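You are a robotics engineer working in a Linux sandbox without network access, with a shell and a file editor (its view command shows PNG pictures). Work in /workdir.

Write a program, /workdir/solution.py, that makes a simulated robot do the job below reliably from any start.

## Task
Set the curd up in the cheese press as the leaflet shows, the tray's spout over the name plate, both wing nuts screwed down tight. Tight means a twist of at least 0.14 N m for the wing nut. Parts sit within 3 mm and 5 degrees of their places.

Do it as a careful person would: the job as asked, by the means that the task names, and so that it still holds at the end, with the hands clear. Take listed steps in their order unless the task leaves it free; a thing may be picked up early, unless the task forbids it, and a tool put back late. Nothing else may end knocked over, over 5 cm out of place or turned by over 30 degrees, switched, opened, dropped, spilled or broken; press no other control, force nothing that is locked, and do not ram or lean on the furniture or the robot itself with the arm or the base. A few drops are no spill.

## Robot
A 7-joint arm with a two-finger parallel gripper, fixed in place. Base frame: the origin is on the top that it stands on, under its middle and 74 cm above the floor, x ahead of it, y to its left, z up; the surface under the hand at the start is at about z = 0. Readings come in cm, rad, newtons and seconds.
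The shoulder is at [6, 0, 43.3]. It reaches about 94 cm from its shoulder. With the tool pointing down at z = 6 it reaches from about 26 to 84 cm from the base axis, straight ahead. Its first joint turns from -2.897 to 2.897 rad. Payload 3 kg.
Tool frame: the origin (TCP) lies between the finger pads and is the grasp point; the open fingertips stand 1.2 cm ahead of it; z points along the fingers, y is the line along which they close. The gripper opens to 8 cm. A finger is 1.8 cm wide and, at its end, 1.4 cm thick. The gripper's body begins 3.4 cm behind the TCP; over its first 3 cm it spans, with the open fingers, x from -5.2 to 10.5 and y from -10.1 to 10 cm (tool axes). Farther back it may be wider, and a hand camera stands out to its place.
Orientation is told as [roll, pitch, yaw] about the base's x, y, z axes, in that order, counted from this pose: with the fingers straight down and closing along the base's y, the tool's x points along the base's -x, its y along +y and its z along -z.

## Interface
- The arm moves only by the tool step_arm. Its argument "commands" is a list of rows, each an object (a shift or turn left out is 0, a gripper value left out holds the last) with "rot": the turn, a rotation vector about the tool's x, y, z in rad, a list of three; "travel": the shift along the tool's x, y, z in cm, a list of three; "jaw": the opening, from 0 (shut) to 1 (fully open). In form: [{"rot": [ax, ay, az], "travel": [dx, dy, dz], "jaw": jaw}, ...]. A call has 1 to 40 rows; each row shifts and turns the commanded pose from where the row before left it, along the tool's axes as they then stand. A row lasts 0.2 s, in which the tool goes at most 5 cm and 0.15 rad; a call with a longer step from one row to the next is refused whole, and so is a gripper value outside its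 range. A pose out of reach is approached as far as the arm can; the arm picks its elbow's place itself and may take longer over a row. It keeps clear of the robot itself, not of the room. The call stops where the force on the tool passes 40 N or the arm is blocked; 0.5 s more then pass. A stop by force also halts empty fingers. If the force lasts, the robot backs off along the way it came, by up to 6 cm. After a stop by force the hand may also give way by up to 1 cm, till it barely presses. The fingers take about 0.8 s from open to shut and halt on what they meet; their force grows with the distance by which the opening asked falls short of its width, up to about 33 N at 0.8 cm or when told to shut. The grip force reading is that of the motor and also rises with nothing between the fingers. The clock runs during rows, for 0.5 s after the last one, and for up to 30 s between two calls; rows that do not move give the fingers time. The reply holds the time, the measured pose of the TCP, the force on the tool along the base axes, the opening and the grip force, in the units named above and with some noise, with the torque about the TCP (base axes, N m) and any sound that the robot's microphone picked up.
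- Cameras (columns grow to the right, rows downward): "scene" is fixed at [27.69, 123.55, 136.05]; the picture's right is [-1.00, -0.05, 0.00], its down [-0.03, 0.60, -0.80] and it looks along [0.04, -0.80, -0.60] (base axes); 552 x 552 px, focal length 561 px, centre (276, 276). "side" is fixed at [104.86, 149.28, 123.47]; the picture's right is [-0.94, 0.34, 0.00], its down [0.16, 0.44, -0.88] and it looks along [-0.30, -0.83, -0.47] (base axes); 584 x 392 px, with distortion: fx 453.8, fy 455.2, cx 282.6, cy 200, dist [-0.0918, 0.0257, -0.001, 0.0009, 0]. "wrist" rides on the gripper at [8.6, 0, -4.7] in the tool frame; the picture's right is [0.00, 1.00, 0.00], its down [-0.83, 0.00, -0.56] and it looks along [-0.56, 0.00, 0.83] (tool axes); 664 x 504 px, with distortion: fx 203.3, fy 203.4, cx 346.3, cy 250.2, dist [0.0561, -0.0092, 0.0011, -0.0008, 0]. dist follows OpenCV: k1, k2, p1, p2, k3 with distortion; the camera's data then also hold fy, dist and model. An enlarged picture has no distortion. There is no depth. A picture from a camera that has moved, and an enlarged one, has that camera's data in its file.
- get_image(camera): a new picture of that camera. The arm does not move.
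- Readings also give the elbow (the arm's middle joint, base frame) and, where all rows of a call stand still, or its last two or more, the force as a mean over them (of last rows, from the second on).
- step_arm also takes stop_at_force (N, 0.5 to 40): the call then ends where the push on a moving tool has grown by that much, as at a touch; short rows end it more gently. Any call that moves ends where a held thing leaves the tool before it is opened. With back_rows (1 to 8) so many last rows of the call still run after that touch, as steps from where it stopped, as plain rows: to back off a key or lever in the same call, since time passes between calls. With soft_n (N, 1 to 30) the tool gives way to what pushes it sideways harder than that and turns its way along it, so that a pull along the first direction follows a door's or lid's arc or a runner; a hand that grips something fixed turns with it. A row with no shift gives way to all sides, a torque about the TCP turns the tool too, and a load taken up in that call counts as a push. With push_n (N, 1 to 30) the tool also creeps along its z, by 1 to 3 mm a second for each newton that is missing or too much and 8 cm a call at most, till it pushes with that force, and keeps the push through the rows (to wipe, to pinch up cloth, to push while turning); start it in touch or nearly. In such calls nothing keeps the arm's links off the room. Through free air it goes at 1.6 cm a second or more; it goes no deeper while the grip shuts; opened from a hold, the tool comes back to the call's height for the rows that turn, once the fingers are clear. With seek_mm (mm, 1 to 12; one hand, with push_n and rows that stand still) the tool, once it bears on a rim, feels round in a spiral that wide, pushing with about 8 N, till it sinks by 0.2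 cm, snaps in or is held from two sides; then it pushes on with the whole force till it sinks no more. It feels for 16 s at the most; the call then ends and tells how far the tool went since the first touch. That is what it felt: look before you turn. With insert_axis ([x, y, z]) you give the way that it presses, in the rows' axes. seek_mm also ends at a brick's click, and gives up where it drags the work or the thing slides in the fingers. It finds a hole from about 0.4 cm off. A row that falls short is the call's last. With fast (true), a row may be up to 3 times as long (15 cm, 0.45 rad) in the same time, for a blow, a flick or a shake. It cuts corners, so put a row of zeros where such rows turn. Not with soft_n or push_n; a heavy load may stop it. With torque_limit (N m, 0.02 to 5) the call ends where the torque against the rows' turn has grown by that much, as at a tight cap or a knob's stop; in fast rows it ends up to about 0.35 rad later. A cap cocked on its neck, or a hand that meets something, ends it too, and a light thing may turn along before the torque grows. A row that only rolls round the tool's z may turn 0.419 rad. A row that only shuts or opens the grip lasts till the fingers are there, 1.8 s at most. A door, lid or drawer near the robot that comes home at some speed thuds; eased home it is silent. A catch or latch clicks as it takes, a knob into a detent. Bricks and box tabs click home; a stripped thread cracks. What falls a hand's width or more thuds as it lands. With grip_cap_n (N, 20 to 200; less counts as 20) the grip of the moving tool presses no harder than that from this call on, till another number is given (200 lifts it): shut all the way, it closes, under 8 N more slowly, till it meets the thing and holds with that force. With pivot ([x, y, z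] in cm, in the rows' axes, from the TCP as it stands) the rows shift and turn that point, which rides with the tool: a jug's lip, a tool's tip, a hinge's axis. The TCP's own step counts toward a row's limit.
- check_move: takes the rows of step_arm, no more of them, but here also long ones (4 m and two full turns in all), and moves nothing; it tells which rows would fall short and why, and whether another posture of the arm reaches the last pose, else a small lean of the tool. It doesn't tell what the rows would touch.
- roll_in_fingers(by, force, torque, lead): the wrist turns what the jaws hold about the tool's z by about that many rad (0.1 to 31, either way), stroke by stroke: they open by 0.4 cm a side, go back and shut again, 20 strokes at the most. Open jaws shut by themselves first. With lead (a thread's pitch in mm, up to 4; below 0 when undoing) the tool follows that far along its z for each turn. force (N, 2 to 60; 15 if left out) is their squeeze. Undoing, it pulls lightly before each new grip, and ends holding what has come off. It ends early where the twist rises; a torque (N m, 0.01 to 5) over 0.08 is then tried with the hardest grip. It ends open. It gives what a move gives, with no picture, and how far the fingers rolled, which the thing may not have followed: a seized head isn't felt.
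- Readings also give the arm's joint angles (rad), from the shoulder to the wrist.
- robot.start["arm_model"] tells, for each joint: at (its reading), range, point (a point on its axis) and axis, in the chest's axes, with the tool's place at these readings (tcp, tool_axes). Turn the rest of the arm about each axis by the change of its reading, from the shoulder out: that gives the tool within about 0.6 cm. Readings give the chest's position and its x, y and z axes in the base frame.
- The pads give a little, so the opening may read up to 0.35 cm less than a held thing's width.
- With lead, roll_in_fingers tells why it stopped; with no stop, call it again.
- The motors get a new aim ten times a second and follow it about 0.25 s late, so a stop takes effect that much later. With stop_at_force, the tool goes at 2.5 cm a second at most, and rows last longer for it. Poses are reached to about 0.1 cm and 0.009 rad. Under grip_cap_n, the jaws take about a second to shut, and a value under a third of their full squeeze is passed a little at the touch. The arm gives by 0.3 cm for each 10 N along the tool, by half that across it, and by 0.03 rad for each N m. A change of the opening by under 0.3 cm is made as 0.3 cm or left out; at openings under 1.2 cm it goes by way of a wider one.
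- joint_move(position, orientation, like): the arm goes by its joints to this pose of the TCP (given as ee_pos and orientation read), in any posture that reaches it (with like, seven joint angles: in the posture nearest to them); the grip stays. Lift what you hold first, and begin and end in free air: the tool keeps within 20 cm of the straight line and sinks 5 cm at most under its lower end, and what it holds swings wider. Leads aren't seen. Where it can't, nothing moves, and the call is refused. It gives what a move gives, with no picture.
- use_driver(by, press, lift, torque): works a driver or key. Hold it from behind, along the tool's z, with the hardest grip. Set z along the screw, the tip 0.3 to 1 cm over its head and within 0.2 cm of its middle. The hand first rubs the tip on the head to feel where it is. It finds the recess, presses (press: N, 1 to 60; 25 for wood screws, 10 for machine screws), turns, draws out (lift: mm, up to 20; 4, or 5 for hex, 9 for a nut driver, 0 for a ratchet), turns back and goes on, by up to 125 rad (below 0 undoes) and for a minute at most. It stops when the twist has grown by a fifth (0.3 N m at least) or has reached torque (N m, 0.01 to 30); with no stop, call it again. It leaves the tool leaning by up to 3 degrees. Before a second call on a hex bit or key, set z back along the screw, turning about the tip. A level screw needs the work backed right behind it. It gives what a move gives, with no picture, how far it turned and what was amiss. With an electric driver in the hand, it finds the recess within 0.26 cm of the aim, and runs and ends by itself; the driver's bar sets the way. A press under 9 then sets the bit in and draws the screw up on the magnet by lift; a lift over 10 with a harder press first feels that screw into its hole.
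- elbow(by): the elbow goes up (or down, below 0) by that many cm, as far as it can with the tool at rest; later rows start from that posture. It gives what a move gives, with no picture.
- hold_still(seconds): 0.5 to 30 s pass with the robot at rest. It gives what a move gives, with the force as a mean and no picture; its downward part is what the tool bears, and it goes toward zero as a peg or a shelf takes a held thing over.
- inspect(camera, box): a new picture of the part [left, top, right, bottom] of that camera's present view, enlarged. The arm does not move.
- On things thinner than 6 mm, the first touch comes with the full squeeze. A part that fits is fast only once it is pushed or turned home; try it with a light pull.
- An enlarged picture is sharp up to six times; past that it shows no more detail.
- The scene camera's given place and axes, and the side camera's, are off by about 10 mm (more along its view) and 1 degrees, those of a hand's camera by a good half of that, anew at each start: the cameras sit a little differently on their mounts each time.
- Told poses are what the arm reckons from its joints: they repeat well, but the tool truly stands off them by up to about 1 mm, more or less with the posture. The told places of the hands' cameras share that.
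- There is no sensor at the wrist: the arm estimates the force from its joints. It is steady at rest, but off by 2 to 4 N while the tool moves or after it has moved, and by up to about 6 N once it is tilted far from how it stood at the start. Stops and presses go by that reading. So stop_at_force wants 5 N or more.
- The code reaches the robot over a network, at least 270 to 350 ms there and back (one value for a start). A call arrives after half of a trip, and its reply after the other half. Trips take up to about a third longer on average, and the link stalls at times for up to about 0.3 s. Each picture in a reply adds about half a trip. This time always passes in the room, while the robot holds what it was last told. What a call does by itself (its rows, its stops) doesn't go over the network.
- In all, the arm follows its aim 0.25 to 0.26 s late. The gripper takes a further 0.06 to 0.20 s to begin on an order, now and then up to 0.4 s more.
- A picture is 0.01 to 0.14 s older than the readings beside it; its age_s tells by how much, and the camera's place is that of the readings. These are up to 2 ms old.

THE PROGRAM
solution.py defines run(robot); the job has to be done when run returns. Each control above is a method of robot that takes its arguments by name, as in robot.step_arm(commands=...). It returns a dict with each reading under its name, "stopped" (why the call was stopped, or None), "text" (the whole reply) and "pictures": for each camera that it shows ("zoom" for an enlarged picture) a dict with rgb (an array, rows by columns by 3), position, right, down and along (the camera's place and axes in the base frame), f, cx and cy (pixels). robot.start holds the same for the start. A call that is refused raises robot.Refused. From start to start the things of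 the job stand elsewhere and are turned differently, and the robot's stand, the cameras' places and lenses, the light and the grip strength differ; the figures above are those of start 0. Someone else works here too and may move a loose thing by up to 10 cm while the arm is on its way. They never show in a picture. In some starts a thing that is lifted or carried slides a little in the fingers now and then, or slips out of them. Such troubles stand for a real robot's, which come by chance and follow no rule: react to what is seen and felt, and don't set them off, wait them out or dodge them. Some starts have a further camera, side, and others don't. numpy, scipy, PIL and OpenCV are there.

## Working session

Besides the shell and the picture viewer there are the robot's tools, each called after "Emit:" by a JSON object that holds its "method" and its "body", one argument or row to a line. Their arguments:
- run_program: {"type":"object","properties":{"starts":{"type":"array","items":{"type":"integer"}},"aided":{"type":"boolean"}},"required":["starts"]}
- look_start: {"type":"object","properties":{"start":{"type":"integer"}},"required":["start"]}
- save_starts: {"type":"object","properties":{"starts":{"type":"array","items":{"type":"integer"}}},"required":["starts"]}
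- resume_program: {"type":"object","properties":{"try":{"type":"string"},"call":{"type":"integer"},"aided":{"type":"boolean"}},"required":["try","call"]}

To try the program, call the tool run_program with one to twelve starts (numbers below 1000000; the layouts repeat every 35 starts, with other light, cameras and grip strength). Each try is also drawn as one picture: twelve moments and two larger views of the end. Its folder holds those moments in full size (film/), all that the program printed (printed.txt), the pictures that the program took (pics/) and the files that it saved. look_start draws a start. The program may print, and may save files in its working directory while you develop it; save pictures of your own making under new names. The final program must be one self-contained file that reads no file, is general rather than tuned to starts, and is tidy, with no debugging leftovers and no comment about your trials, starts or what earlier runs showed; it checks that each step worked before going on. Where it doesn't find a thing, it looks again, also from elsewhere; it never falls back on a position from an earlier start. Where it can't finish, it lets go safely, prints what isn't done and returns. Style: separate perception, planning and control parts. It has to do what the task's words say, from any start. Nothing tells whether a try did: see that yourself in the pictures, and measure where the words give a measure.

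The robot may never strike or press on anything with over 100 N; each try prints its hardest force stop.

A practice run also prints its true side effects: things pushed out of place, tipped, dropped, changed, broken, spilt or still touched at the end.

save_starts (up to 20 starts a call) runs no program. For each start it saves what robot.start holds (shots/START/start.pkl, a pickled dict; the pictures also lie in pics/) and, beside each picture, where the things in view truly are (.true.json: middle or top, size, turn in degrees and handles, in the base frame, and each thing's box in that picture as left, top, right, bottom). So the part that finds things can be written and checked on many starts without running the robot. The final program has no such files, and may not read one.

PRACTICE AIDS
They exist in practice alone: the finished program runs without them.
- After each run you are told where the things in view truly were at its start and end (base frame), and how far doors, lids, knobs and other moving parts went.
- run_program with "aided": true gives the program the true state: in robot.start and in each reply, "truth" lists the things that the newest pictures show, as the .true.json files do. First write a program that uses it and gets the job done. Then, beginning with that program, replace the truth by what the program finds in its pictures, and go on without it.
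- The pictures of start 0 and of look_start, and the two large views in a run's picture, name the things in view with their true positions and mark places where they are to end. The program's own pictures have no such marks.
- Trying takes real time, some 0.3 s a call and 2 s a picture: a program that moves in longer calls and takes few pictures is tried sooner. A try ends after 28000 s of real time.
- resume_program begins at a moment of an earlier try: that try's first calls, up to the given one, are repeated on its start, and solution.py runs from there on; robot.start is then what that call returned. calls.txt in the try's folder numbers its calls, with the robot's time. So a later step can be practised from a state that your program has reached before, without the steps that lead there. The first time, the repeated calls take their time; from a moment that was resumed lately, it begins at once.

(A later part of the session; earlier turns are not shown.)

Emit:
{"method": "run_program", "body": {
  "starts": [118,84,85,121,122,88,124,90,91,92,93,94]
}}

```text
start 118: the program ran to its end; ended at 1608 s after 845 calls; force stops 0; side effects: none; picture: runs/047_start118/film.png
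truly, at the start (base frame, cm): whey tray middle [68.8, 18.2, 2.3], turned -135.0 degrees; drained curd middle [68.2, 32.2, 3.6], turned -135.0 degrees; cheese mould middle [55.1, 29.0, 4.5], turned -135.0 degrees; follower disc middle [60.6, 40.5, 2.8], turned -54.0 degrees; pressure block middle [38.7, -24.7, 2.0], turned 81.0 degrees; press crossbar middle [42.4, 20.2, 1.9], turned 49.0 degrees; press spring middle [58.7, 21.8, 2.6], turned -163.0 degrees; thick washer middle [38.5, -3.9, 2.3], turned -135.0 degrees; press spring middle [51.3, -6.6, 2.6], turned 85.0 degrees; thick washer middle [33.6, -8.8, 2.3], turned -135.0 degrees; wing nut middle [28.1, -3.3, 2.1], turned 43.0 degrees; wing nut middle [21.6, -8.6, 2.1], turned -131.0 degrees; cheese press bed middle [49.8, 8.8, 9.7], turned -135.0 degrees; grey dairy board middle [48.4, 10.3, 1.3], turned -135.0 degrees
truly, at the end (base frame, cm): whey tray middle [49.0, 9.6, 4.8], turned -135.0 degrees; drained curd middle [49.9, 8.8, 6.5], turned -69.0 degrees; cheese mould middle [49.9, 8.8, 7.4], turned -125.0 degrees; follower disc middle [49.9, 8.8, 10.5], turned -42.0 degrees; pressure block middle [50.0, 8.9, 11.3], turned -33.0 degrees; press crossbar middle [49.9, 8.9, 13.4], turned 45.0 degrees; press spring middle [43.9, 2.8, 15.5], turned 54.0 degrees; thick washer middle [43.9, 2.8, 17.1], turned 174.0 degrees; press spring middle [55.8, 14.9, 15.5], turned 131.0 degrees; thick washer middle [55.8, 14.9, 17.1], turned 129.0 degrees; wing nut middle [43.8, 2.8, 18.5], turned -137.0 degrees; wing nut middle [55.9, 14.8, 18.5], turned -34.0 degrees; cheese press bed middle [49.9, 8.8, 9.7], turned -135.0 degrees; grey dairy board middle [48.4, 10.3, 1.3], turned -135.0 degrees; cheese press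 leaflet middle [87.8, 4.1, 13.3], turned -134.0 degrees

start 84: the program ran to its end; ended at 2359 s after 1180 calls; force stops 13, the hardest at 67 N; side effects: cp curd broken; picture: runs/047_start84/film.png
truly, at the start (base frame, cm): whey tray middle [40.8, 36.5, 2.3], turned -90.0 degrees; drained curd middle [43.2, 47.5, 3.6], turned 41.0 degrees; cheese mould middle [18.6, 34.3, 4.5], turned -96.0 degrees; follower disc middle [20.1, 52.1, 2.4], turned 81.0 degrees; pressure block middle [43.1, -11.4, 2.6], turned -52.0 degrees; press crossbar middle [17.7, 17.3, 1.9], turned -74.0 degrees; press spring middle [44.6, 3.9, 2.6], turned -57.0 degrees; thick washer middle [35.0, -0.5, 2.3], turned -90.0 degrees; press spring middle [29.7, -0.3, 2.6], turned -127.0 degrees; thick washer middle [35.0, -7.5, 2.3], turned -90.0 degrees; wing nut middle [33.7, -13.0, 2.1], turned -65.0 degrees; wing nut middle [27.0, -16.9, 2.1], turned -148.0 degrees; cheese press bed middle [34.0, 16.5, 9.7], turned -90.0 degrees; yellow t-shirt middle [60.8, 0.5, 3.2], its own corners (two of the hem, then the upper outer ends) [[54.7, 0.2, 0.2], [60.1, 0.7, 0.1], [64.2, -9.6, 0.1], [55.8, 8.3, 0.1]], the middle of its top edge [69.1, -0.4, 0.3], 19% lying open; grey dairy board middle [32.0, 16.5, 1.3], turned -90.0 degrees; cheese press leaflet middle [64.2, 43.1, 13.3], turned -91.0 degrees
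truly, at the end (base frame, cm): whey tray middle [33.0, 16.5, 4.8], turned -90.0 degrees; drained curd middle [34.5, 16.9, 6.0], turned 111.0 degrees; cheese mould middle [34.3, 16.6, 7.4], turned -70.0 degrees; follower disc middle [34.3, 16.7, 9.6], turned 127.0 degrees; pressure block middle [34.3, 16.8, 10.4], turned -94.0 degrees; press crossbar middle [34.2, 16.4, 12.5], turned 90.0 degrees; press spring middle [34.0, 25.0, 14.6], turned 152.0 degrees; thick washer middle [35.0, -0.5, 2.3], turned -90.0 degrees; press spring middle [22.2, 5.3, 2.6], turned -128.0 degrees; thick washer middle [35.0, -7.5, 2.3], turned -90.0 degrees; wing nut middle [33.7, -12.7, 2.0], turned -65.0 degrees; wing nut middle [27.3, -16.8, 2.0], turned -148.0 degrees; cheese press bed middle [34.1, 16.5, 9.7], turned -90.0 degrees; grey dairy board middle [32.0, 16.5, 1.3], turned -90.0 degrees; yellow t-shirt middle [60.8, 0.5, 3.2], its own corners (two of the hem, then the upper outer ends) [[54.7, 0.2, 0.2], [60.1, 0.7, 0.1], [64.2, -9.6, 0.1], [55.8, 8.3, 0.1]], the middle of its top edge [69.1, -0.4, 0.3], 19% lying open

start 85: the program ran to its end; ended at 1412 s after 725 calls; force stops 0; side effects: none; picture: runs/047_start85/film.png
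truly, at the start (base frame, cm): whey tray middle [40.8, 56.5, 2.3], turned -90.0 degrees; drained curd middle [41.3, 67.9, 3.6], turned -70.0 degrees; cheese mould middle [23.5, 54.5, 4.5], turned -90.0 degrees; follower disc middle [12.6, 66.1, 1.6], turned -132.0 degrees; pressure block middle [42.5, 12.2, 2.6], turned 3.0 degrees; press crossbar middle [17.6, 38.1, 1.9], turned 118.0 degrees; thick washer middle [35.0, 19.5, 2.3], turned -90.0 degrees; press spring middle [49.7, 27.8, 1.4], turned -96.0 degrees; thick washer middle [35.0, 12.5, 2.3], turned -90.0 degrees; wing nut middle [38.0, 1.4, 1.2], turned 43.0 degrees; wing nut middle [26.9, 7.0, 2.1], turned -24.0 degrees; cheese press bed middle [34.0, 36.5, 9.7], turned -90.0 degrees; grey dairy board middle [32.0, 36.5, 1.3], turned -90.0 degrees
truly, at the end (base frame, cm): whey tray middle [32.8, 36.5, 4.8], turned -90.0 degrees; drained curd middle [34.1, 36.5, 6.5], turned -75.0 degrees; cheese mould middle [34.0, 36.6, 7.4], turned 92.0 degrees; follower disc middle [34.0, 36.6, 10.5], turned 78.0 degrees; pressure block middle [34.0, 36.6, 11.3], turned -56.0 degrees; press crossbar middle [34.0, 36.6, 13.4], turned 90.0 degrees; press spring middle [34.0, 28.1, 15.5], turned -175.0 degrees; thick washer middle [34.0, 28.0, 17.1], turned 20.0 degrees; press spring middle [34.0, 45.0, 15.5], turned -51.0 degrees; thick washer middle [34.0, 45.0, 17.1], turned 161.0 degrees; wing nut middle [34.0, 28.0, 18.5], turned -3.0 degrees; wing nut middle [34.0, 45.0, 18.5], turned -91.0 degrees; cheese press bed middle [34.0, 36.5, 9.7], turned -90.0 degrees; grey dairy board middle [32.0, 36.5, 1.3], turned -90.0 degrees; cheese press leaflet middle [61.1, 59.4, 13.3], turned -91.0 degrees

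start 121: the program ran to its end; ended at 1435 s after 747 calls; force stops 0; side effects: none; picture: runs/047_start121/film.png
truly, at the start (base frame, cm): whey tray middle [40.8, 66.5, 2.3], turned -90.0 degrees; drained curd middle [25.8, 65.8, 3.6], turned 175.0 degrees; cheese mould middle [40.0, 77.5, 4.5], turned -170.0 degrees; follower disc middle [17.6, 77.7, 2.8], turned 158.0 degrees; pressure block middle [51.2, 16.1, 1.4], turned -159.0 degrees; press crossbar middle [14.9, 45.6, 1.4], turned 89.0 degrees; press spring middle [42.8, 53.3, 2.6], turned 106.0 degrees; thick washer middle [35.0, 29.5, 2.3], turned -90.0 degrees; press spring middle [46.8, 44.6, 2.6], turned 125.0 degrees; thick washer middle [35.0, 22.5, 2.3], turned -90.0 degrees; wing nut middle [34.5, 13.9, 2.1], turned -71.0 degrees; wing nut middle [26.7, 18.7, 2.1], turned 91.0 degrees; cheese press bed middle [34.0, 46.5, 9.7], turned -90.0 degrees; grey dairy board middle [32.0, 46.5, 1.3], turned -90.0 degrees
truly, at the end (base frame, cm): whey tray middle [32.7, 46.5, 4.8], turned -90.0 degrees; drained curd middle [33.9, 46.5, 6.5], turned 120.0 degrees; cheese mould middle [33.9, 46.5, 7.4], turned 15.0 degrees; follower disc middle [33.9, 46.5, 10.5], turned -49.0 degrees; pressure block middle [34.0, 46.5, 11.3], turned 56.0 degrees; press crossbar middle [34.0, 46.5, 13.4], turned 90.0 degrees; press spring middle [33.9, 38.0, 15.5], turned 22.0 degrees; thick washer middle [34.0, 38.0, 17.1], turned -95.0 degrees; press spring middle [33.9, 55.0, 15.5], turned 83.0 degrees; thick washer middle [34.0, 55.0, 17.1], turned -144.0 degrees; wing nut middle [34.0, 55.0, 18.5], turned -71.0 degrees; wing nut middle [34.0, 38.0, 18.5], turned -92.0 degrees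; cheese press bed middle [34.0, 46.5, 9.7], turned -90.0 degrees; grey dairy board middle [32.0, 46.5, 1.3], turned -90.0 degrees; cheese press leaflet middle [62.5, 64.9, 13.3], turned -86.0 degrees

start 122: the program ran to its end; ended at 1751 s after 879 calls; force stops 0; side effects: none; picture: runs/047_start122/film.png
truly, at the start (base frame, cm): whey tray middle [75.9, 25.2, 2.3], turned -135.0 degrees; drained curd middle [81.5, 41.8, 3.1], turned 41.0 degrees; cheese mould middle [62.4, 39.2, 4.5], turned -19.0 degrees; follower disc middle [72.5, 52.0, 2.2], turned -79.0 degrees; pressure block middle [47.4, -12.6, 2.6], turned -97.0 degrees; press crossbar middle [43.1, 25.2, 1.9], turned 89.0 degrees; press spring middle [39.5, 3.3, 2.6], turned -133.0 degrees; thick washer middle [45.6, 3.2, 2.3], turned -135.0 degrees; press spring middle [54.3, -8.9, 1.4], turned -43.0 degrees; thick washer middle [40.7, -1.8, 2.3], turned -135.0 degrees; wing nut middle [32.1, -4.9, 2.1], turned 52.0 degrees; wing nut middle [29.2, -2.3, 2.1], turned -100.0 degrees; folded green t-shirt middle [40.6, -36.4, 3.1], turned 46.0 degrees; yellow t-shirt middle [64.5, -14.4, 3.2], its own corners (two of the hem, then the upper outer ends) [[60.1, -10.3, 0.2], [64.2, -13.7, 0.1], [59.8, -23.9, 0.1], [66.5, -5.3, 0.1]], the middle of its top edge [69.8, -20.9, 0.3], 19% lying open; folded blue t-shirt middle [39.6, -36.0, 1.0], turned 44.0 degrees
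truly, at the end (base frame, cm): whey tray middle [56.1, 16.7, 4.8], turned -135.0 degrees; drained curd middle [56.9, 15.9, 6.5], turned -170.0 degrees; cheese mould middle [57.0, 15.9, 7.4], turned -60.0 degrees; follower disc middle [56.9, 16.0, 10.5], turned 117.0 degrees; pressure block middle [56.8, 15.9, 11.3], turned -134.0 degrees; press crossbar middle [56.9, 15.9, 13.4], turned 45.0 degrees; press spring middle [62.9, 22.0, 15.5], turned 104.0 degrees; thick washer middle [62.9, 21.9, 17.1], turned -166.0 degrees; press spring middle [50.9, 9.9, 15.5], turned 54.0 degrees; thick washer middle [51.0, 9.9, 17.1], turned -143.0 degrees; wing nut middle [62.9, 21.9, 18.5], turned -53.0 degrees; wing nut middle [50.9, 9.9, 18.5], turned 110.0 degrees; cheese press bed middle [56.9, 15.9, 9.7], turned -135.0 degrees; grey dairy board middle [55.5, 17.3, 1.3], turned -135.0 degrees; cheese press leaflet middle [94.9, 13.6, 13.3], turned -133.0 degrees

start 88: the program ran to its end; ended at 1555 s after 803 calls; force stops 0; side effects: none; picture: runs/047_start88/film.png
truly, at the start (base frame, cm): whey tray middle [65.5, 20.0, 2.3], turned -143.0 degrees; drained curd middle [72.1, 33.7, 3.6], turned -2.0 degrees; cheese mould middle [51.0, 35.4, 4.5], turned -86.0 degrees; follower disc middle [60.4, 46.9, 2.4], turned 157.0 degrees; pressure block middle [39.5, -20.4, 2.6], turned -52.0 degrees; press crossbar middle [36.8, 25.3, 0.7], turned 45.0 degrees; press spring middle [67.5, 9.0, 2.6], turned 93.0 degrees; thick washer middle [38.5, -3.9, 2.3], turned -135.0 degrees; press spring middle [60.8, -3.9, 0.8], turned 42.0 degrees; thick washer middle [33.6, -8.8, 2.3], turned -135.0 degrees; wing nut middle [31.3, -14.0, 2.1], turned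 60.0 degrees; wing nut middle [25.5, -3.5, 2.3], turned -135.0 degrees; cheese press bed middle [49.8, 8.8, 9.7], turned -135.0 degrees; grey dairy board middle [48.4, 10.3, 1.3], turned -135.0 degrees; yellow t-shirt middle [57.5, -21.4, 3.2], its own corners (two of the hem, then the upper outer ends) [[53.0, -17.3, 0.2], [57.2, -20.7, 0.1], [52.8, -30.9, 0.1], [59.4, -12.4, 0.1]], the middle of its top edge [62.7, -28.0, 0.3], 19% lying open; cheese press leaflet middle [89.7, 5.3, 13.3], turned -135.0 degrees
truly, at the end (base frame, cm): whey tray middle [49.1, 9.7, 4.8], turned -135.0 degrees; drained curd middle [49.9, 8.9, 6.5], turned 169.0 degrees; cheese mould middle [49.9, 8.9, 7.4], turned 66.0 degrees; follower disc middle [49.8, 8.9, 10.5], turned -149.0 degrees; pressure block middle [49.8, 8.9, 11.3], turned 156.0 degrees; press crossbar middle [49.8, 8.9, 13.4], turned -135.0 degrees; press spring middle [55.8, 14.9, 15.5], turned 136.0 degrees; thick washer middle [43.8, 2.8, 17.1], turned 133.0 degrees; press spring middle [43.9, 2.8, 15.5], turned 98.0 degrees; thick washer middle [55.9, 14.8, 17.1], turned -1.0 degrees; wing nut middle [55.9, 14.9, 18.5], turned 135.0 degrees; wing nut middle [43.8, 2.9, 18.5], turned 135.0 degrees; cheese press bed middle [49.8, 8.9, 9.7], turned -135.0 degrees; grey dairy board middle [48.4, 10.3, 1.3], turned -135.0 degrees; cheese press leaflet middle [89.7, 5.3, 13.3], turned -135.0 degrees

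start 124: the program ran to its end; ended at 1729 s after 897 calls; force stops 0; side effects: none; picture: runs/047_start124/film.png
truly, at the start (base frame, cm): whey tray middle [40.8, 61.5, 2.3], turned -90.0 degrees; drained curd middle [30.5, 71.0, 3.6], turned -90.0 degrees; cheese mould middle [25.5, 61.8, 4.5], turned 1.0 degrees; follower disc middle [18.6, 72.3, 2.8], turned 5.0 degrees; pressure block middle [47.8, 16.7, 2.6], turned 158.0 degrees; press crossbar middle [15.0, 41.7, 1.7], turned -67.0 degrees; press spring middle [45.3, 29.0, 2.6], turned -36.0 degrees; thick washer middle [35.0, 24.5, 2.3], turned -90.0 degrees; press spring middle [50.4, 37.2, 0.8], turned 90.0 degrees; thick washer middle [35.0, 17.5, 2.3], turned -90.0 degrees; wing nut middle [23.9, 53.8, 2.1], turned 167.0 degrees; wing nut middle [26.4, 6.5, 1.0], turned 75.0 degrees; yellow t-shirt middle [60.8, 25.5, 3.2], its own corners (two of the hem, then the upper outer ends) [[54.7, 25.2, 0.2], [60.1, 25.7, 0.1], [64.2, 15.4, 0.1], [55.8, 33.3, 0.1]], the middle of its top edge [69.1, 24.6, 0.3], 19% lying open; cheese press bed middle [34.0, 41.5, 9.7], turned -90.0 degrees; grey dairy board middle [32.0, 41.5, 1.3], turned -90.0 degrees
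truly, at the end (base frame, cm): whey tray middle [32.8, 41.5, 4.8], turned -90.0 degrees; drained curd middle [34.0, 41.5, 6.5], turned 141.0 degrees; cheese mould middle [34.1, 41.5, 7.4], turned 45.0 degrees; follower disc middle [34.0, 41.5, 10.5], turned 128.0 degrees; pressure block middle [34.0, 41.4, 11.3], turned 63.0 degrees; press crossbar middle [34.1, 41.5, 13.4], turned -90.0 degrees; press spring middle [34.1, 50.0, 15.5], turned -4.0 degrees; thick washer middle [34.0, 33.0, 17.1], turned -180.0 degrees; press spring middle [34.1, 33.0, 15.5], turned -38.0 degrees; thick washer middle [34.1, 50.0, 17.1], turned 3.0 degrees; wing nut middle [34.0, 50.0, 18.5], turned 93.0 degrees; wing nut middle [34.0, 33.0, 18.5], turned -89.0 degrees; cheese press bed middle [34.0, 41.5, 9.7], turned -90.0 degrees; grey dairy board middle [32.0, 41.5, 1.3], turned -90.0 degrees; cheese press leaflet middle [62.9, 64.8, 13.3], turned -85.0 degrees

start 90: the program ran to its end; ended at 2240 s after 1130 calls; force stops 0; side effects: none; picture: runs/047_start90/film.png
truly, at the start (base frame, cm): whey tray middle [40.8, 36.5, 2.3], turned -90.0 degrees; drained curd middle [26.3, 35.3, 3.6], turned 52.0 degrees; cheese mould middle [14.8, 33.1, 4.3], turned -112.0 degrees; follower disc middle [16.5, 52.9, 2.2], turned -66.0 degrees; pressure block middle [44.7, -15.9, 2.6], turned -12.0 degrees; press crossbar middle [20.5, 16.5, 1.9], turned -90.0 degrees; press spring middle [44.9, 4.5, 2.6], turned -173.0 degrees; thick washer middle [35.0, -0.5, 2.3], turned -90.0 degrees; press spring middle [44.9, -0.7, 2.6], turned -48.0 degrees; thick washer middle [35.0, -7.5, 2.3], turned -90.0 degrees; wing nut middle [15.5, 19.1, 1.2], turned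 82.0 degrees; wing nut middle [25.5, -9.5, 2.3], turned -90.0 degrees; cheese press bed middle [34.0, 16.5, 9.7], turned -90.0 degrees; grey dairy board middle [32.0, 16.5, 1.3], turned -90.0 degrees; cheese press leaflet middle [62.8, 34.4, 13.3], turned -87.0 degrees
truly, at the end (base frame, cm): whey tray middle [32.8, 16.5, 4.8], turned -90.0 degrees; drained curd middle [33.9, 16.6, 6.5], turned 35.0 degrees; cheese mould middle [34.0, 16.6, 7.4], turned -144.0 degrees; follower disc middle [34.0, 16.6, 10.5], turned 68.0 degrees; pressure block middle [34.0, 16.6, 11.3], turned 58.0 degrees; press crossbar middle [34.0, 16.6, 13.4], turned -90.0 degrees; press spring middle [33.9, 25.0, 15.5], turned -158.0 degrees; thick washer middle [34.0, 7.9, 17.1], turned 13.0 degrees; press spring middle [34.0, 8.0, 15.5], turned -7.0 degrees; thick washer middle [34.0, 25.0, 17.1], turned 18.0 degrees; wing nut middle [15.5, 19.1, 1.2], turned 81.0 degrees; wing nut middle [34.0, 25.0, 18.7], turned -168.0 degrees; cheese press bed middle [34.0, 16.5, 9.7], turned -90.0 degrees; grey dairy board middle [32.0, 16.5, 1.3], turned -90.0 degrees

start 91: the program ran to its end; ended at 1745 s after 954 calls; force stops 0; side effects: none; picture: runs/047_start91/film.png
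truly, at the start (base frame, cm): whey tray middle [35.8, 61.5, 2.3], turned -90.0 degrees; drained curd middle [35.8, 74.5, 3.6], turned 78.0 degrees; cheese mould middle [17.5, 62.9, 4.5], turned -176.0 degrees; follower disc middle [18.6, 76.4, 2.6], turned 174.0 degrees; pressure block middle [41.5, 19.2, 2.6], turned -157.0 degrees; press crossbar middle [10.7, 39.9, 1.9], turned -161.0 degrees; press spring middle [35.4, 23.1, 2.6], turned -52.0 degrees; thick washer middle [30.0, 24.5, 2.3], turned -90.0 degrees; press spring middle [44.9, 51.6, 1.4], turned -154.0 degrees; thick washer middle [30.0, 17.5, 2.3], turned -90.0 degrees; wing nut middle [14.2, 26.2, 2.0], turned -171.0 degrees; wing nut middle [20.5, 15.5, 2.3], turned -90.0 degrees; cheese press bed middle [29.0, 41.5, 9.7], turned -90.0 degrees; grey dairy board middle [27.0, 41.5, 1.3], turned -90.0 degrees; yellow t-shirt middle [55.8, 25.5, 3.2], its own corners (two of the hem, then the upper outer ends) [[49.7, 25.2, 0.2], [55.1, 25.7, 0.1], [59.2, 15.4, 0.1], [50.8, 33.3, 0.1]], the middle of its top edge [64.1, 24.6, 0.3], 19% lying open
truly, at the end (base frame, cm): whey tray middle [27.8, 41.5, 4.8], turned -90.0 degrees; drained curd middle [29.0, 41.4, 6.5], turned -152.0 degrees; cheese mould middle [29.0, 41.5, 7.4], turned -166.0 degrees; follower disc middle [29.0, 41.5, 10.5], turned -33.0 degrees; pressure block middle [29.0, 41.4, 11.3], turned -126.0 degrees; press crossbar middle [29.0, 41.4, 13.4], turned -90.0 degrees; press spring middle [29.0, 33.1, 15.5], turned 157.0 degrees; thick washer middle [29.0, 33.0, 17.1], turned 113.0 degrees; press spring middle [29.0, 49.9, 15.5], turned -98.0 degrees; thick washer middle [29.1, 50.0, 17.1], turned -114.0 degrees; wing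 nut middle [29.0, 33.0, 18.5], turned -91.0 degrees; wing nut middle [29.0, 50.0, 18.5], turned -94.0 degrees; cheese press bed middle [29.0, 41.5, 9.7], turned -90.0 degrees; grey dairy board middle [27.0, 41.5, 1.3], turned -90.0 degrees; cheese press leaflet middle [58.2, 66.1, 13.3], turned -87.0 degrees

start 92: the program ran to its end; ended at 1394 s after 700 calls; force stops 0; side effects: none; picture: runs/047_start92/film.png
truly, at the start (base frame, cm): whey tray middle [38.0, 66.5, 2.3], turned -178.0 degrees; drained curd middle [32.4, 79.2, 3.6], turned 21.0 degrees; cheese mould middle [23.5, 64.5, 4.5], turned -90.0 degrees; follower disc middle [17.3, 73.6, 2.8], turned 160.0 degrees; pressure block middle [43.0, 17.0, 2.6], turned -90.0 degrees; press crossbar middle [15.4, 37.9, 1.8], turned 14.0 degrees; press spring middle [50.3, 49.1, 0.8], turned -86.0 degrees; thick washer middle [35.0, 29.5, 2.3], turned -90.0 degrees; press spring middle [29.9, 27.6, 2.6], turned 167.0 degrees; thick washer middle [35.0, 22.5, 2.3], turned -90.0 degrees; wing nut middle [17.8, 53.2, 2.0], turned 175.0 degrees; wing nut middle [25.5, 20.5, 2.3], turned -90.0 degrees; cheese press bed middle [34.0, 46.5, 9.7], turned -90.0 degrees; grey dairy board middle [32.0, 46.5, 1.3], turned -90.0 degrees
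truly, at the end (base frame, cm): whey tray middle [32.9, 46.5, 4.8], turned -90.0 degrees; drained curd middle [34.1, 46.6, 6.5], turned 173.0 degrees; cheese mould middle [34.1, 46.6, 7.4], turned 67.0 degrees; follower disc middle [34.1, 46.6, 10.5], turned 131.0 degrees; pressure block middle [34.1, 46.6, 11.3], turned -155.0 degrees; press crossbar middle [34.0, 46.5, 13.4], turned 90.0 degrees; press spring middle [34.0, 38.0, 15.5], turned 68.0 degrees; thick washer middle [34.0, 55.0, 17.1], turned 51.0 degrees; press spring middle [34.0, 55.0, 15.5], turned 32.0 degrees; thick washer middle [34.1, 38.1, 17.1], turned -105.0 degrees; wing nut middle [34.0, 55.0, 18.5], turned 130.0 degrees; wing nut middle [34.0, 38.0, 18.5], turned -79.0 degrees; cheese press bed middle [34.0, 46.5, 9.7], turned -90.0 degrees; grey dairy board middle [32.0, 46.5, 1.3], turned -90.0 degrees; cheese press leaflet middle [61.1, 77.2, 13.3], turned -93.0 degrees

start 93: the program ran to its end; ended at 1862 s after 892 calls; force stops 0; side effects: cp curd broken; picture: runs/047_start93/film.png
truly, at the start (base frame, cm): whey tray middle [40.8, 61.5, 2.3], turned -90.0 degrees; drained curd middle [40.7, 71.2, 3.6], turned -177.0 degrees; cheese mould middle [23.5, 59.5, 4.5], turned -90.0 degrees; follower disc middle [21.5, 74.7, 2.8], turned 166.0 degrees; pressure block middle [51.2, 16.1, 1.8], turned -90.0 degrees; press crossbar middle [13.1, 51.1, 0.7], turned -95.0 degrees; press spring middle [46.2, 42.2, 2.6], turned 136.0 degrees; thick washer middle [35.0, 24.5, 2.3], turned -90.0 degrees; press spring middle [45.6, 35.7, 2.6], turned 78.0 degrees; thick washer middle [35.0, 17.5, 2.3], turned -90.0 degrees; wing nut middle [21.6, 38.2, 2.1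], turned 16.0 degrees; wing nut middle [25.5, 15.5, 2.3], turned -90.0 degrees; yellow t-shirt middle [60.8, 25.5, 3.2], its own corners (two of the hem, then the upper outer ends) [[54.7, 25.2, 0.2], [60.1, 25.8, 0.1], [64.2, 15.4, 0.1], [55.8, 33.3, 0.1]], the middle of its top edge [69.1, 24.6, 0.3], 19% lying open; folded green t-shirt middle [59.5, -7.0, 3.1], turned 91.0 degrees; folded blue t-shirt middle [58.5, -7.4, 1.0], turned 89.0 degrees; cheese press bed middle [34.0, 41.5, 9.7], turned -90.0 degrees
truly, at the end (base frame, cm): whey tray middle [32.7, 41.6, 4.8], turned -90.0 degrees; drained curd middle [33.9, 41.6, 6.3], turned -33.0 degrees; cheese mould middle [33.9, 41.6, 7.4], turned 136.0 degrees; follower disc middle [33.8, 41.6, 10.0], turned -35.0 degrees; pressure block middle [33.8, 41.6, 10.8], turned -88.0 degrees; press crossbar middle [34.0, 41.4, 12.9], turned -90.0 degrees; press spring middle [34.0, 49.9, 15.0], turned -53.0 degrees; thick washer middle [35.0, 24.5, 2.3], turned -90.0 degrees; press spring middle [49.0, 40.6, 0.8], turned -7.0 degrees; thick washer middle [35.0, 17.5, 2.3], turned -90.0 degrees; wing nut middle [21.3, 38.1, 2.0], turned 16.0 degrees; wing nut middle [25.5, 15.5, 2.3], turned -90.0 degrees; cheese press leaflet middle [60.2, 57.8, 13.3], turned -88.0 degrees; cheese press bed middle [34.0, 41.5, 9.7], turned -90.0 degrees; yellow t-shirt middle [60.8, 25.5, 3.2], its own corners (two of the hem, then the upper outer ends) [[54.7, 25.2, 0.2], [60.1, 25.8, 0.1], [64.2, 15.4, 0.1], [55.8, 33.3, 0.1]], the middle of its top edge [69.1, 24.6, 0.3], 19% lying open; grey dairy board middle [32.0, 41.5, 1.3], turned -90.0 degrees

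start 94: the program ran to its end; ended at 1337 s after 680 calls; force stops 0; side effects: none; picture: runs/047_start94/film.png
truly, at the start (base frame, cm): whey tray middle [40.8, 51.5, 2.3], turned -90.0 degrees; drained curd middle [30.6, 64.8, 3.6], turned -73.0 degrees; cheese mould middle [19.4, 48.2, 4.5], turned -15.0 degrees; follower disc middle [13.6, 60.0, 2.2], turned 3.0 degrees; pressure block middle [43.0, 2.0, 2.6], turned -90.0 degrees; press crossbar middle [15.2, 26.8, 1.8], turned -142.0 degrees; press spring middle [47.6, 30.4, 2.6], turned 142.0 degrees; thick washer middle [35.0, 14.5, 2.3], turned -90.0 degrees; press spring middle [45.2, 14.7, 2.6], turned -136.0 degrees; thick washer middle [35.0, 7.5, 2.3], turned -90.0 degrees; wing nut middle [30.2, 4.6, 2.1], turned -148.0 degrees; wing nut middle [25.5, 5.5, 2.3], turned -90.0 degrees
truly, at the end (base frame, cm): whey tray middle [32.9, 31.5, 4.8], turned -90.0 degrees; drained curd middle [34.0, 31.6, 6.5], turned 177.0 degrees; cheese mould middle [34.1, 31.6, 7.4], turned 44.0 degrees; follower disc middle [34.1, 31.6, 10.5], turned 46.0 degrees; pressure block middle [34.0, 31.7, 11.3], turned -159.0 degrees; press crossbar middle [34.0, 31.6, 13.4], turned 90.0 degrees; press spring middle [34.0, 40.0, 15.5], turned -98.0 degrees; thick washer middle [34.1, 23.0, 17.1], turned 11.0 degrees; press spring middle [34.0, 23.1, 15.5], turned -111.0 degrees; thick washer middle [33.9, 40.0, 17.1], turned 156.0 degrees; wing nut middle [34.0, 40.0, 18.5], turned -83.0 degrees; wing nut middle [34.0, 23.0, 18.5], turned -92.0 degrees; cheese press bed middle [34.0, 31.5, 9.7], turned -90.0 degrees; grey dairy board middle [32.0, 31.5, 1.3], turned -90.0 degrees; cheese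 press leaflet middle [60.1, 56.6, 13.3], turned -89.0 degrees
```

```bash
cd /workdir; cat lg.sh; for r in 84 93; do echo == $r; awk '/STEP curd/,/STEP follower/' runs/047_start$r/log.txt | cut -c1-170 | head -70; done
```

```text
#!/bin/bash
# lg.sh run [from] [to] : compact log
awk -v a=${2:-0} -v b=${3:-99999} '{split($1,x,/[\[|]/); if (x[2]>=a && x[2]<=b) print}' runs/$1/log.txt | sed 's/  */ /g; s/\[ /[/g; s/|[0-9]*\]/]/' | cut -c1-${W:-150}
== 84
[56|104] STEP curd 0  cpu 23
[61|114]  exam curd at [-30.95   9.19   3.58] axis [0. 0. 1.] [0.84, 0.84]
[61|114]   plan seat=True 0.1+0.6 tilt 0>0 lean 0 grip [0.  0.  3.3] w 5.8 cpu 0
[74|141]   close True 5.8 5.18 3.5 first (5.2, 3.0) mean 3.2
[77|144]   hand 0.83 d [-0.03 -0.    0.16] rot [ 0.  -0.2 -0.1] w 5.18
[82|176]   hand 0.83 d [0.04 0.01 0.1 ] rot [-0.1  0.3 -0.3] w 5.18
[82|176]   seat shift [-0.01 -0.01  0.  ]
[88|184]   lower True [ 0.    0.01 -0.08] drop 0.0 F [0.3 0.  0.9]
[94|194]   seat check curd: 0.79 off [-0.04  0.01 -0.01] tilt 0.2 ok
[94|194] STEP mould 0  cpu 28
[100|206]  exam mould at [-17.76 -15.43   4.5 ] axis [ 0. -0.  1.] [0.7, 0.78]
[100|206]   plan seat=True 0.1+0.6 tilt 0>0 lean 0 grip [0.  0.  5.3] w 7.4 cpu 1
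[110|224]   hand 0.82 d [-0.   -0.    0.08] rot [ 0.1  0.1 -0. ] w 7.4
[115|232]   hand 0.78 d [ 0.03  0.01 -0.01] rot [-0.   0.1 -0. ] w 7.4
[115|232]   seat shift [ 0.01 -0.03  0.  ]
[123|246]      STOP row 5: F [33.93, 16.49, 9.41] [-0.4, 0.8, -1.2]
[123|246]   lower True [-0.04  0.02 -0.06] drop 0.0 F [-0.4  0.8 -1.2]
[130|258]   seat check mould: 0.73 off [-0.08  0.07  0.01] tilt 0.2 ok
[130|258] STEP follower 0  cpu 34
== 93
[58|112] STEP curd 0  cpu 29
[65|126]  exam curd at [-29.7    6.6    3.54] axis [0. 0. 1.] [0.83, 0.85]
[65|126]   plan seat=True 0.2+1.0 tilt 15>15 lean 0 grip [-0.08  0.    3.29] w 5.8 cpu 1
[79|152]   close True 5.8 5.16 3.3 first (5.16, 2.8) mean 3.0
[82|156]   hand 0.85 d [0.   0.   0.14] rot [-0.2  0.   0.1] w 5.16
[83|162]      STOP row 26: the held thing left the tool [40.69, 71.23, 20.68] [-0.3, 0.6, 0.6]
[83|162]      SOUND ['heard: thud']
[85|167] Setback with the curd: the part has slipped from the fingers
[92|178] press [34.01 41.51  0.02] -90.03 0.7
[104|196] SURVEY ['cur[-30.   6.]', 'mou[-18. -11.]', 'fol[-33. -13.]', 'blo[25. 17.]', 'cro[-10. -21.]', 'spr[ 6. 12.]', 'spr[-1. 12.]', 'was[17.  1.]', 'was[24.  1.]', 
[109|214]  exam curd at [-29.65   6.48   3.57] axis [-0.  0.  1.] [0.85, 0.86]
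[109|214]   plan seat=True 0.2+1.0 tilt 15>15 lean 0 grip [-0.08  0.    3.29] w 5.8 cpu 0
[124|241]   close True 5.8 5.16 3.6 first (5.16, 3.6) mean 3.2
[127|245]   hand 0.88 d [0.05 0.01 0.07] rot [-0.2  0.2  0.1] w 5.16
[132|275]   hand 0.77 d [0.05 0.   0.04] rot [-0.  -0.1  0.1] w 5.16
[132|275]   seat shift [ 0.   -0.04  0.  ]
[135|280]   lower True [ 0.06  0.02 -0.09] drop 0.0 F [ 0.2 -0.2 -0.9]
[141|293]   seat check curd: 0.83 off [ 0.06  0.02 -0.07] tilt 0.2 ok
[141|293] STEP mould 0  cpu 48
[147|303]  exam mould at [-17.98 -10.55   4.47] axis [-0. -0.  1.] [0.76, 0.79]
[147|303]   plan seat=True 0.1+0.2 tilt 0>0 lean 0 grip [0.  0.  5.3] w 7.4 cpu 0
[158|324]   hand 0.86 d [ 0.    0.   -0.01] rot [ 0.1 -0.4  0. ] w 7.14
[163|332]   hand 0.74 d [ 0.03 -0.01  0.  ] rot [-0.2  0.1 -0. ] w 7.14
[163|332]   seat shift [0.02 0.02 0.  ]
[171|346]   lower True [-0.01 -0.02 -0.08] drop 0.0 F [1.3 0.8 0.1]
[177|355]   seat check mould: 0.74 off [-0.05 -0.03 -0.05] tilt 0.2 ok
[177|355] STEP follower 0  cpu 54
```

```bash
cd /workdir && grep -H " close " runs/047_*/log.txt | cut -c1-170; grep -c Setback runs/047_*/log.txt
```

```text
runs/047_start118/log.txt:[79|149]   close True 5.8 5.21 2.9 first (5.21, 3.3) mean 2.9
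runs/047_start121/log.txt:[79|152]   close True 5.8 5.19 3.3 first (5.19, 3.4) mean 3.3
runs/047_start122/log.txt:[102|254]   close False 5.8 5.18 2.9 first (5.2, 2.2) mean 2.3
runs/047_start122/log.txt:[118|308]   close True 5.8 5.2 3.6 first (4.68, 12.3) mean 3.1
runs/047_start122/log.txt:[149|377]   close True 5.8 4.96 4.5 first (4.96, 4.6) mean 4.0
runs/047_start124/log.txt:[78|148]   close False 5.8 5.15 1.8 first (5.15, 1.2) mean 1.9
runs/047_start124/log.txt:[94|176]   close False 5.8 5.15 1.7 first (4.48, 11.6) mean 1.9
runs/047_start124/log.txt:[110|203]   close False 5.8 5.17 1.8 first (5.17, 1.1) mean 1.5
runs/047_start124/log.txt:[126|230]   close False 5.8 5.09 1.9 first (5.09, 1.5) mean 1.7
runs/047_start124/log.txt:[142|258]   close False 5.8 5.15 1.5 first (5.15, 1.2) mean 1.7
runs/047_start124/log.txt:[158|286]   close True 5.8 5.09 1.7 first (5.09, 1.6) mean 1.8
runs/047_start84/log.txt:[74|141]   close True 5.8 5.18 3.5 first (5.2, 3.0) mean 3.2
runs/047_start85/log.txt:[80|158]   close True 5.8 5.14 2.7 first (5.14, 2.5) mean 2.6
runs/047_start88/log.txt:[103|194]   close True 5.8 4.99 4.8 first (5.01, 5.2) mean 4.6
runs/047_start90/log.txt:[80|152]   close True 5.8 5.18 3.5 first (5.18, 3.4) mean 3.1
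runs/047_start91/log.txt:[77|144]   close False 5.8 5.14 1.7 first (4.66, 13.0) mean 1.9
runs/047_start91/log.txt:[93|170]   close True 5.8 5.14 2.6 first (4.66, 12.6) mean 2.5
runs/047_start92/log.txt:[77|164]   close True 5.8 4.99 4.4 first (5.0, 5.0) mean 4.6
runs/047_start93/log.txt:[79|152]   close True 5.8 5.16 3.3 first (5.16, 2.8) mean 3.0
runs/047_start93/log.txt:[124|241]   close True 5.8 5.16 3.6 first (5.16, 3.6) mean 3.2
runs/047_start94/log.txt:[73|142]   close True 5.8 5.19 2.6 first (5.19, 2.3) mean 2.4
runs/047_start118/log.txt:2
runs/047_start121/log.txt:2
runs/047_start122/log.txt:2
runs/047_start124/log.txt:2
runs/047_start84/log.txt:18
runs/047_start85/log.txt:0
runs/047_start88/log.txt:2
runs/047_start90/log.txt:16
runs/047_start91/log.txt:5
runs/047_start92/log.txt:2
runs/047_start93/log.txt:16
runs/047_start94/log.txt:0
```

```bash
cd /workdir && W=170 ./lg.sh 047_start84 130 330 | head -70; echo; W=170 ./lg.sh 047_start93 177 330 | head -50
```

```text
[130] seat check mould: 0.73 off [-0.08 0.07 0.01] tilt 0.2 ok
[130] STEP follower 0 cpu 34
[134] exam follower at [-35.65 -13.84 2.31] axis [-0.3 0. 0.96] [0.68, 0.9]
[134] plan seat=True 0.1+1.4 tilt 7>10 lean 0 grip [-0.07 0. 2.49] w 1.6 cpu 3
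[144] hand 0.94 d [-0.02 0. 0.02] rot [-0. -0.3 0. ] w 1.56
[149] hand 0.88 d [-0. -0. 0.01] rot [0.2 0.1 -0. ] w 1.56
[149] seat shift [-0.04 0.03 0. ]
[157] lower True [-0.08 0.03 -0.12] drop 0.0 F [-0.1 0.7 -0.1]
[163] seat check follower: 0.91 off [-0.12 0. 0.05] tilt 0.0 ok
[163] STEP block 0 cpu 41
[167] exam block at [27.89 8.99 2.57] axis [-0. 0. 1.] [0.72, 0.81]
[167] plan seat=True 0.2+0.4 tilt 15>15 lean 0 grip [-0.16 0. 2.48] w 3.8 cpu 1
[178] hand 0.90 d [0.04 -0. 0.05] rot [0.3 -0.3 -0.1] w 3.56
[183] hand 0.90 d [-0.02 -0. 0.02] rot [-0.1 0.2 0. ] w 3.56
[183] seat shift [-0.05 0.02 0. ]
[187] lower True [-0.01 0.08 -0.05] drop 0.0 F [-0.4 1.3 -1. ]
[193] seat check block: 0.78 off [-0.01 0.03 -0. ] tilt 0.3 ok
[193] STEP crossbar 0 cpu 46
[197] exam crossbar at [-0.76 -16.33 1.87] axis [0. 0. 1.] [0.78, 0.73]
[197] plan seat=False 6.7+0.2 tilt 30>25 lean 5 grip [8.95 0. 1.58] w 2.8 cpu 1
[205] STOP row 5: F [15.23, 25.82, 2.7] [-1.1, 0.4, 3.2]
[209] hand 0.78 d [-1.23 0.04 1.52] rot [-0.2 -12.2 0.2] w 2.76
[215] hand 0.26 d [2.32 0.2 -3.85] rot [-0.6 29.4 1.2] w 2.72
[223] exam crossbar at [-24.92 -5.34 1.89] axis [0. 0. 1.] [0.64, 0.73]
[223] plan seat=True 0.6+0.8 tilt 0>0 lean 0 grip [0. 0. 1.7] w 2.4 cpu 1
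[234] hand 0.54 d [-0.05 -0.01 0.07] rot [0.1 -0.8 0.3] w 2.36
[238] REROUTE at [32.4 18.87 25.14] [0.6 -0.33 0.03 3. -0.01 0.39 -0.95] to [28.96 16.41 22.27] [0.62 -0.33 -0. 3.01 -0.03 0.39 -0.93] miss 5.1
[239] REROUTE at [32.4 18.87 25.15] [0.6 -0.33 0.03 3. -0.01 0.39 -0.95] to [28.96 16.41 22.27] [0.62 -0.33 -0. 3.01 -0.03 0.39 -0.93] miss 5.1
[240] Setback with the crossbar: the arm fell short of a pose
[244] hand 0.58 d [0.02 -0.01 0.1 ] rot [0.2 -0.5 0.1] w 2.36
[254] press [33.95 16.43 -0. ] -89.93 0.71
[266] SURVEY ['cro[-24. -4.]', 'spr[17. -4.]', 'spr[13. 11.]', 'was[24. 1.]', 'was[17. 1.]', 'win[29. -0.]', 'win[33. -7.]']
[270] exam crossbar at [-23.98 -4.05 1.9 ] axis [0. -0. 1.] [0.61, 0.59]
[270] plan seat=True 0.7+0.6 tilt 10>10 lean 0 grip [0.16 0. 1.69] w 2.4 cpu 1
[282] hand 0.76 d [-0.01 0.01 0.29] rot [0.1 0.9 0. ] w 2.36
[284] REROUTE at [32.6 20.11 26.28] [0.42 -0.36 0.33 3.01 0.73 0.35 1.62] to [28.95 16.25 22.47] [0.5 -0.37 0.22 3.01 0.65 0.33 1.67] miss 6.5
[285] REROUTE at [33.17 20.28 26.82] [0.49 -0.37 0.22 3. 0.65 0.35 1.67] to [28.95 16.25 22.47] [0.5 -0.37 0.22 3.01 0.65 0.33 1.67] miss 7.3
[285] Setback with the crossbar: the arm fell short of a pose
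[288] hand 0.76 d [0. -0. 0.08] rot [0.1 0.4 0. ] w 2.36
[298] press [33.92 16.48 -0.04] -89.97 0.74
[310] SURVEY ['cro[-24. -4.]', 'spr[17. -4.]', 'spr[13. 11.]', 'was[24. 1.]', 'was[17. 1.]', 'win[33. -7.]', 'win[29. -0.]']
[314] exam crossbar at [-23.9 -4.06 1.92] axis [-0. -0. 1.] [0.63, 0.55]
[314] plan seat=True 0.9+0.7 tilt 20>20 lean 0 grip [0.31 0. 1.65] w 2.4 cpu 2
[325] hand 0.64 d [-0.04 0.04 0.06] rot [0. -0.5 -0. ] w 2.36
[330] hand 0.70 d [-0.07 -0.02 0.12] rot [0.2 1.3 0.2] w 2.36
[330] seat shift [0.04 -0.01 0. ]

[177] seat check mould: 0.74 off [-0.05 -0.03 -0.05] tilt 0.2 ok
[177] STEP follower 0 cpu 54
[181] exam follower at [-33.17 -12.51 2.71] axis [-0. 0. 1.] [0.48, 0.86]
[181] plan seat=True 0.2+1.1 tilt 0>0 lean 0 grip [0. 0. 2.5] w 1.6 cpu 2
[192] hand 0.88 d [-0.08 0. 0.08] rot [-0.1 -0.5 -0. ] w 1.5
[198] hand 0.87 d [0. 0. 0.13] rot [0. 0.3 -0. ] w 1.5
[198] seat shift [-0.01 -0.01 0. ]
[206] lower True [0.02 0.05 -0.07] drop 0.0 F [2.1 1.2 0.3]
[212] seat check follower: 0.87 off [-0.02 0.08 -0.03] tilt 0.0 ok
[212] STEP block 0 cpu 60
[216] exam block at [25.46 17. 1.84] axis [0. 1. 0.01] [0.84, 0.55]
[216] plan seat=True 1.4+0.8 tilt 15>75 lean 0 grip [0.29 0. 1.98] w 3.8 cpu 1
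[227] hand 0.67 d [0.02 0.01 0.08] rot [-0.1 3.8 -0.2] w 3.69
[230] STOP the held thing left the tool [40.76, 26.85, 23.56] [-0.7, 1.1, 0.9]
[230] SOUND ['heard: thud']
[232] Setback with the block: the part has slipped from the fingers
[238] press [33.97 41.5 0.01] -90.12 0.7
[250] SURVEY ['blo[1. 10.]', 'cro[-10. -21.]', 'spr[-3. 13.]', 'spr[1. 15.]', 'was[24. 1.]', 'was[17. 1.]', 'win[3. -13.]', 'win[26. -8.]']
[257] exam block at [1.03 10.16 3.04] axis [-0.76 0.65 0. ] [0.85, 0.86]
[257] plan seat=False 2.0+0.1 tilt 25>25 lean 90 grip [0.25 0.66 1.01] w 4.7 cpu 2
[271] hand 0.87 d [-0.03 0. 0.11] rot [-0.2 -0.3 -0.1] w 4.56
[277] hand 0.88 d [-0. 0. 0.] rot [0. 0. -0.] w 4.56
[285] exam block at [-7.32 -14.51 3.06] axis [0.95 0.32 -0. ] [0.86, 0.67]
[285] plan seat=True 1.0+0.8 tilt 30>60 lean 0 grip [0.26 0. 2.05] w 3.8 cpu 1
[295] hand 0.81 d [0.05 -0. 0.18] rot [0.1 6.1 0.1] w 3.72
[299] hand 0.81 d [0.08 -0.01 0.03] rot [0.3 3.4 0.3] w 3.72
[299] seat shift [0.07 0.04 0. ]
[301] hand 0.82 d [0.01 -0. -0. ] rot [0.2 0.3 0.2] w 3.72
[301] seat shift [0.06 0.04 0. ]
[304] STOP row 9: F [33.64, 41.61, 13.89] [-0.6, 4.6, 3.0]
[307] STOP row 6: F [33.65, 41.66, 13.21] [-1.4, 3.1, 6.2]
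[308] STOP row 4: F [33.66, 41.68, 13.24] [-1.7, 2.2, 5.8]
[309] STOP row 2: it sank and bears again, or is held from two sides [33.84, 41.72, 12.1] [-0.6, 2.4, 3.6]
[309] SEEK [0.18 0.04 -1.14] time: 611.3
[309] lower True [0.2 0.19 0.08] drop 0.5 F [-0.6 2.4 3.6]
[318] seat check block: 0.83 off [-0.07 0.16 -0.56] tilt 0.3 BAD
[322] press [33.93 41.51 -0. ] -90.13 0.71
[322] plan seat=False 1.8+0.1 tilt 0>0 lean 0 grip [-0. -0. 3.] w 3.8 cpu 2
```

```bash
cd /workdir && W=170 ./lg.sh 047_start84 330 420 | head -50; ls runs/047_start93/film runs/047_start84/film
```

```text
[330] hand 0.70 d [-0.07 -0.02 0.12] rot [0.2 1.3 0.2] w 2.36
[330] seat shift [0.04 -0.01 0. ]
[338] hand 0.68 d [-0.02 -0. 0.06] rot [0. 0.4 0. ] w 2.36
[340] hand 0.68 d [-0. 0. 0.02] rot [-0. 0.1 -0. ] w 2.36
[342] lower True [-0.03 -0.06 -0.09] drop 0.0 F [-1.4 1.6 -0.4]
[348] seat check crossbar: 0.58 off [-0.06 -0.01 0.05] tilt 0.3 ok
[348] STEP spring -1 cpu 89
[355] exam spring at [16.81 -4.31 2.64] axis [-0. -0. 1.] [0.76, 0.71]
[355] plan seat=True 0.4+0.2 tilt 30>30 lean 0 grip [0.15 0. 2.16] w 1.6 cpu 1
[363] Setback with the spring: the spring has gone from under the hand
[369] press [33.96 16.47 -0.07] -89.97 0.72
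[381] SURVEY ['spr[11. -12.]', 'spr[13. 11.]', 'was[24. 1.]', 'was[17. 1.]', 'win[29. -0.]', 'win[33. -7.]']
[388] exam spring at [11.15 -11.79 2.6 ] axis [-0.01 0.01 1. ] [0.79, 0.88]
[388] plan seat=True 5.5+0.5 tilt 16>15 lean 0 grip [-0.08 0. 2.19] w 1.6 cpu 1
[395] STOP the force on the tool passed its limit at 40 N (the readings are from after the stop) [29.15, 7.21, 9.9] [-0.9, -1.8, 3.1]
[395] Setback with the spring: the hand was stopped on its way
[405] press [33.94 16.43 -0.08] -90.03 0.58
[418] SURVEY ['spr[13. 11.]', 'spr[11. -12.]', 'was[24. 1.]', 'was[17. 1.]', 'win[33. -7.]', 'win[29. -0.]']
runs/047_start84/film:
00_0s.png
01_58s.png
02_102s.png
03_223s.png
04_350s.png
05_547s.png
06_757s.png
07_948s.png
08_1173s.png
09_1608s.png
10_1994s.png
11_2359s.png

runs/047_start93/film:
00_0s.png
01_65s.png
02_112s.png
03_162s.png
04_260s.png
05_413s.png
06_644s.png
07_837s.png
08_1044s.png
09_1223s.png
10_1510s.png
11_1862s.png
```

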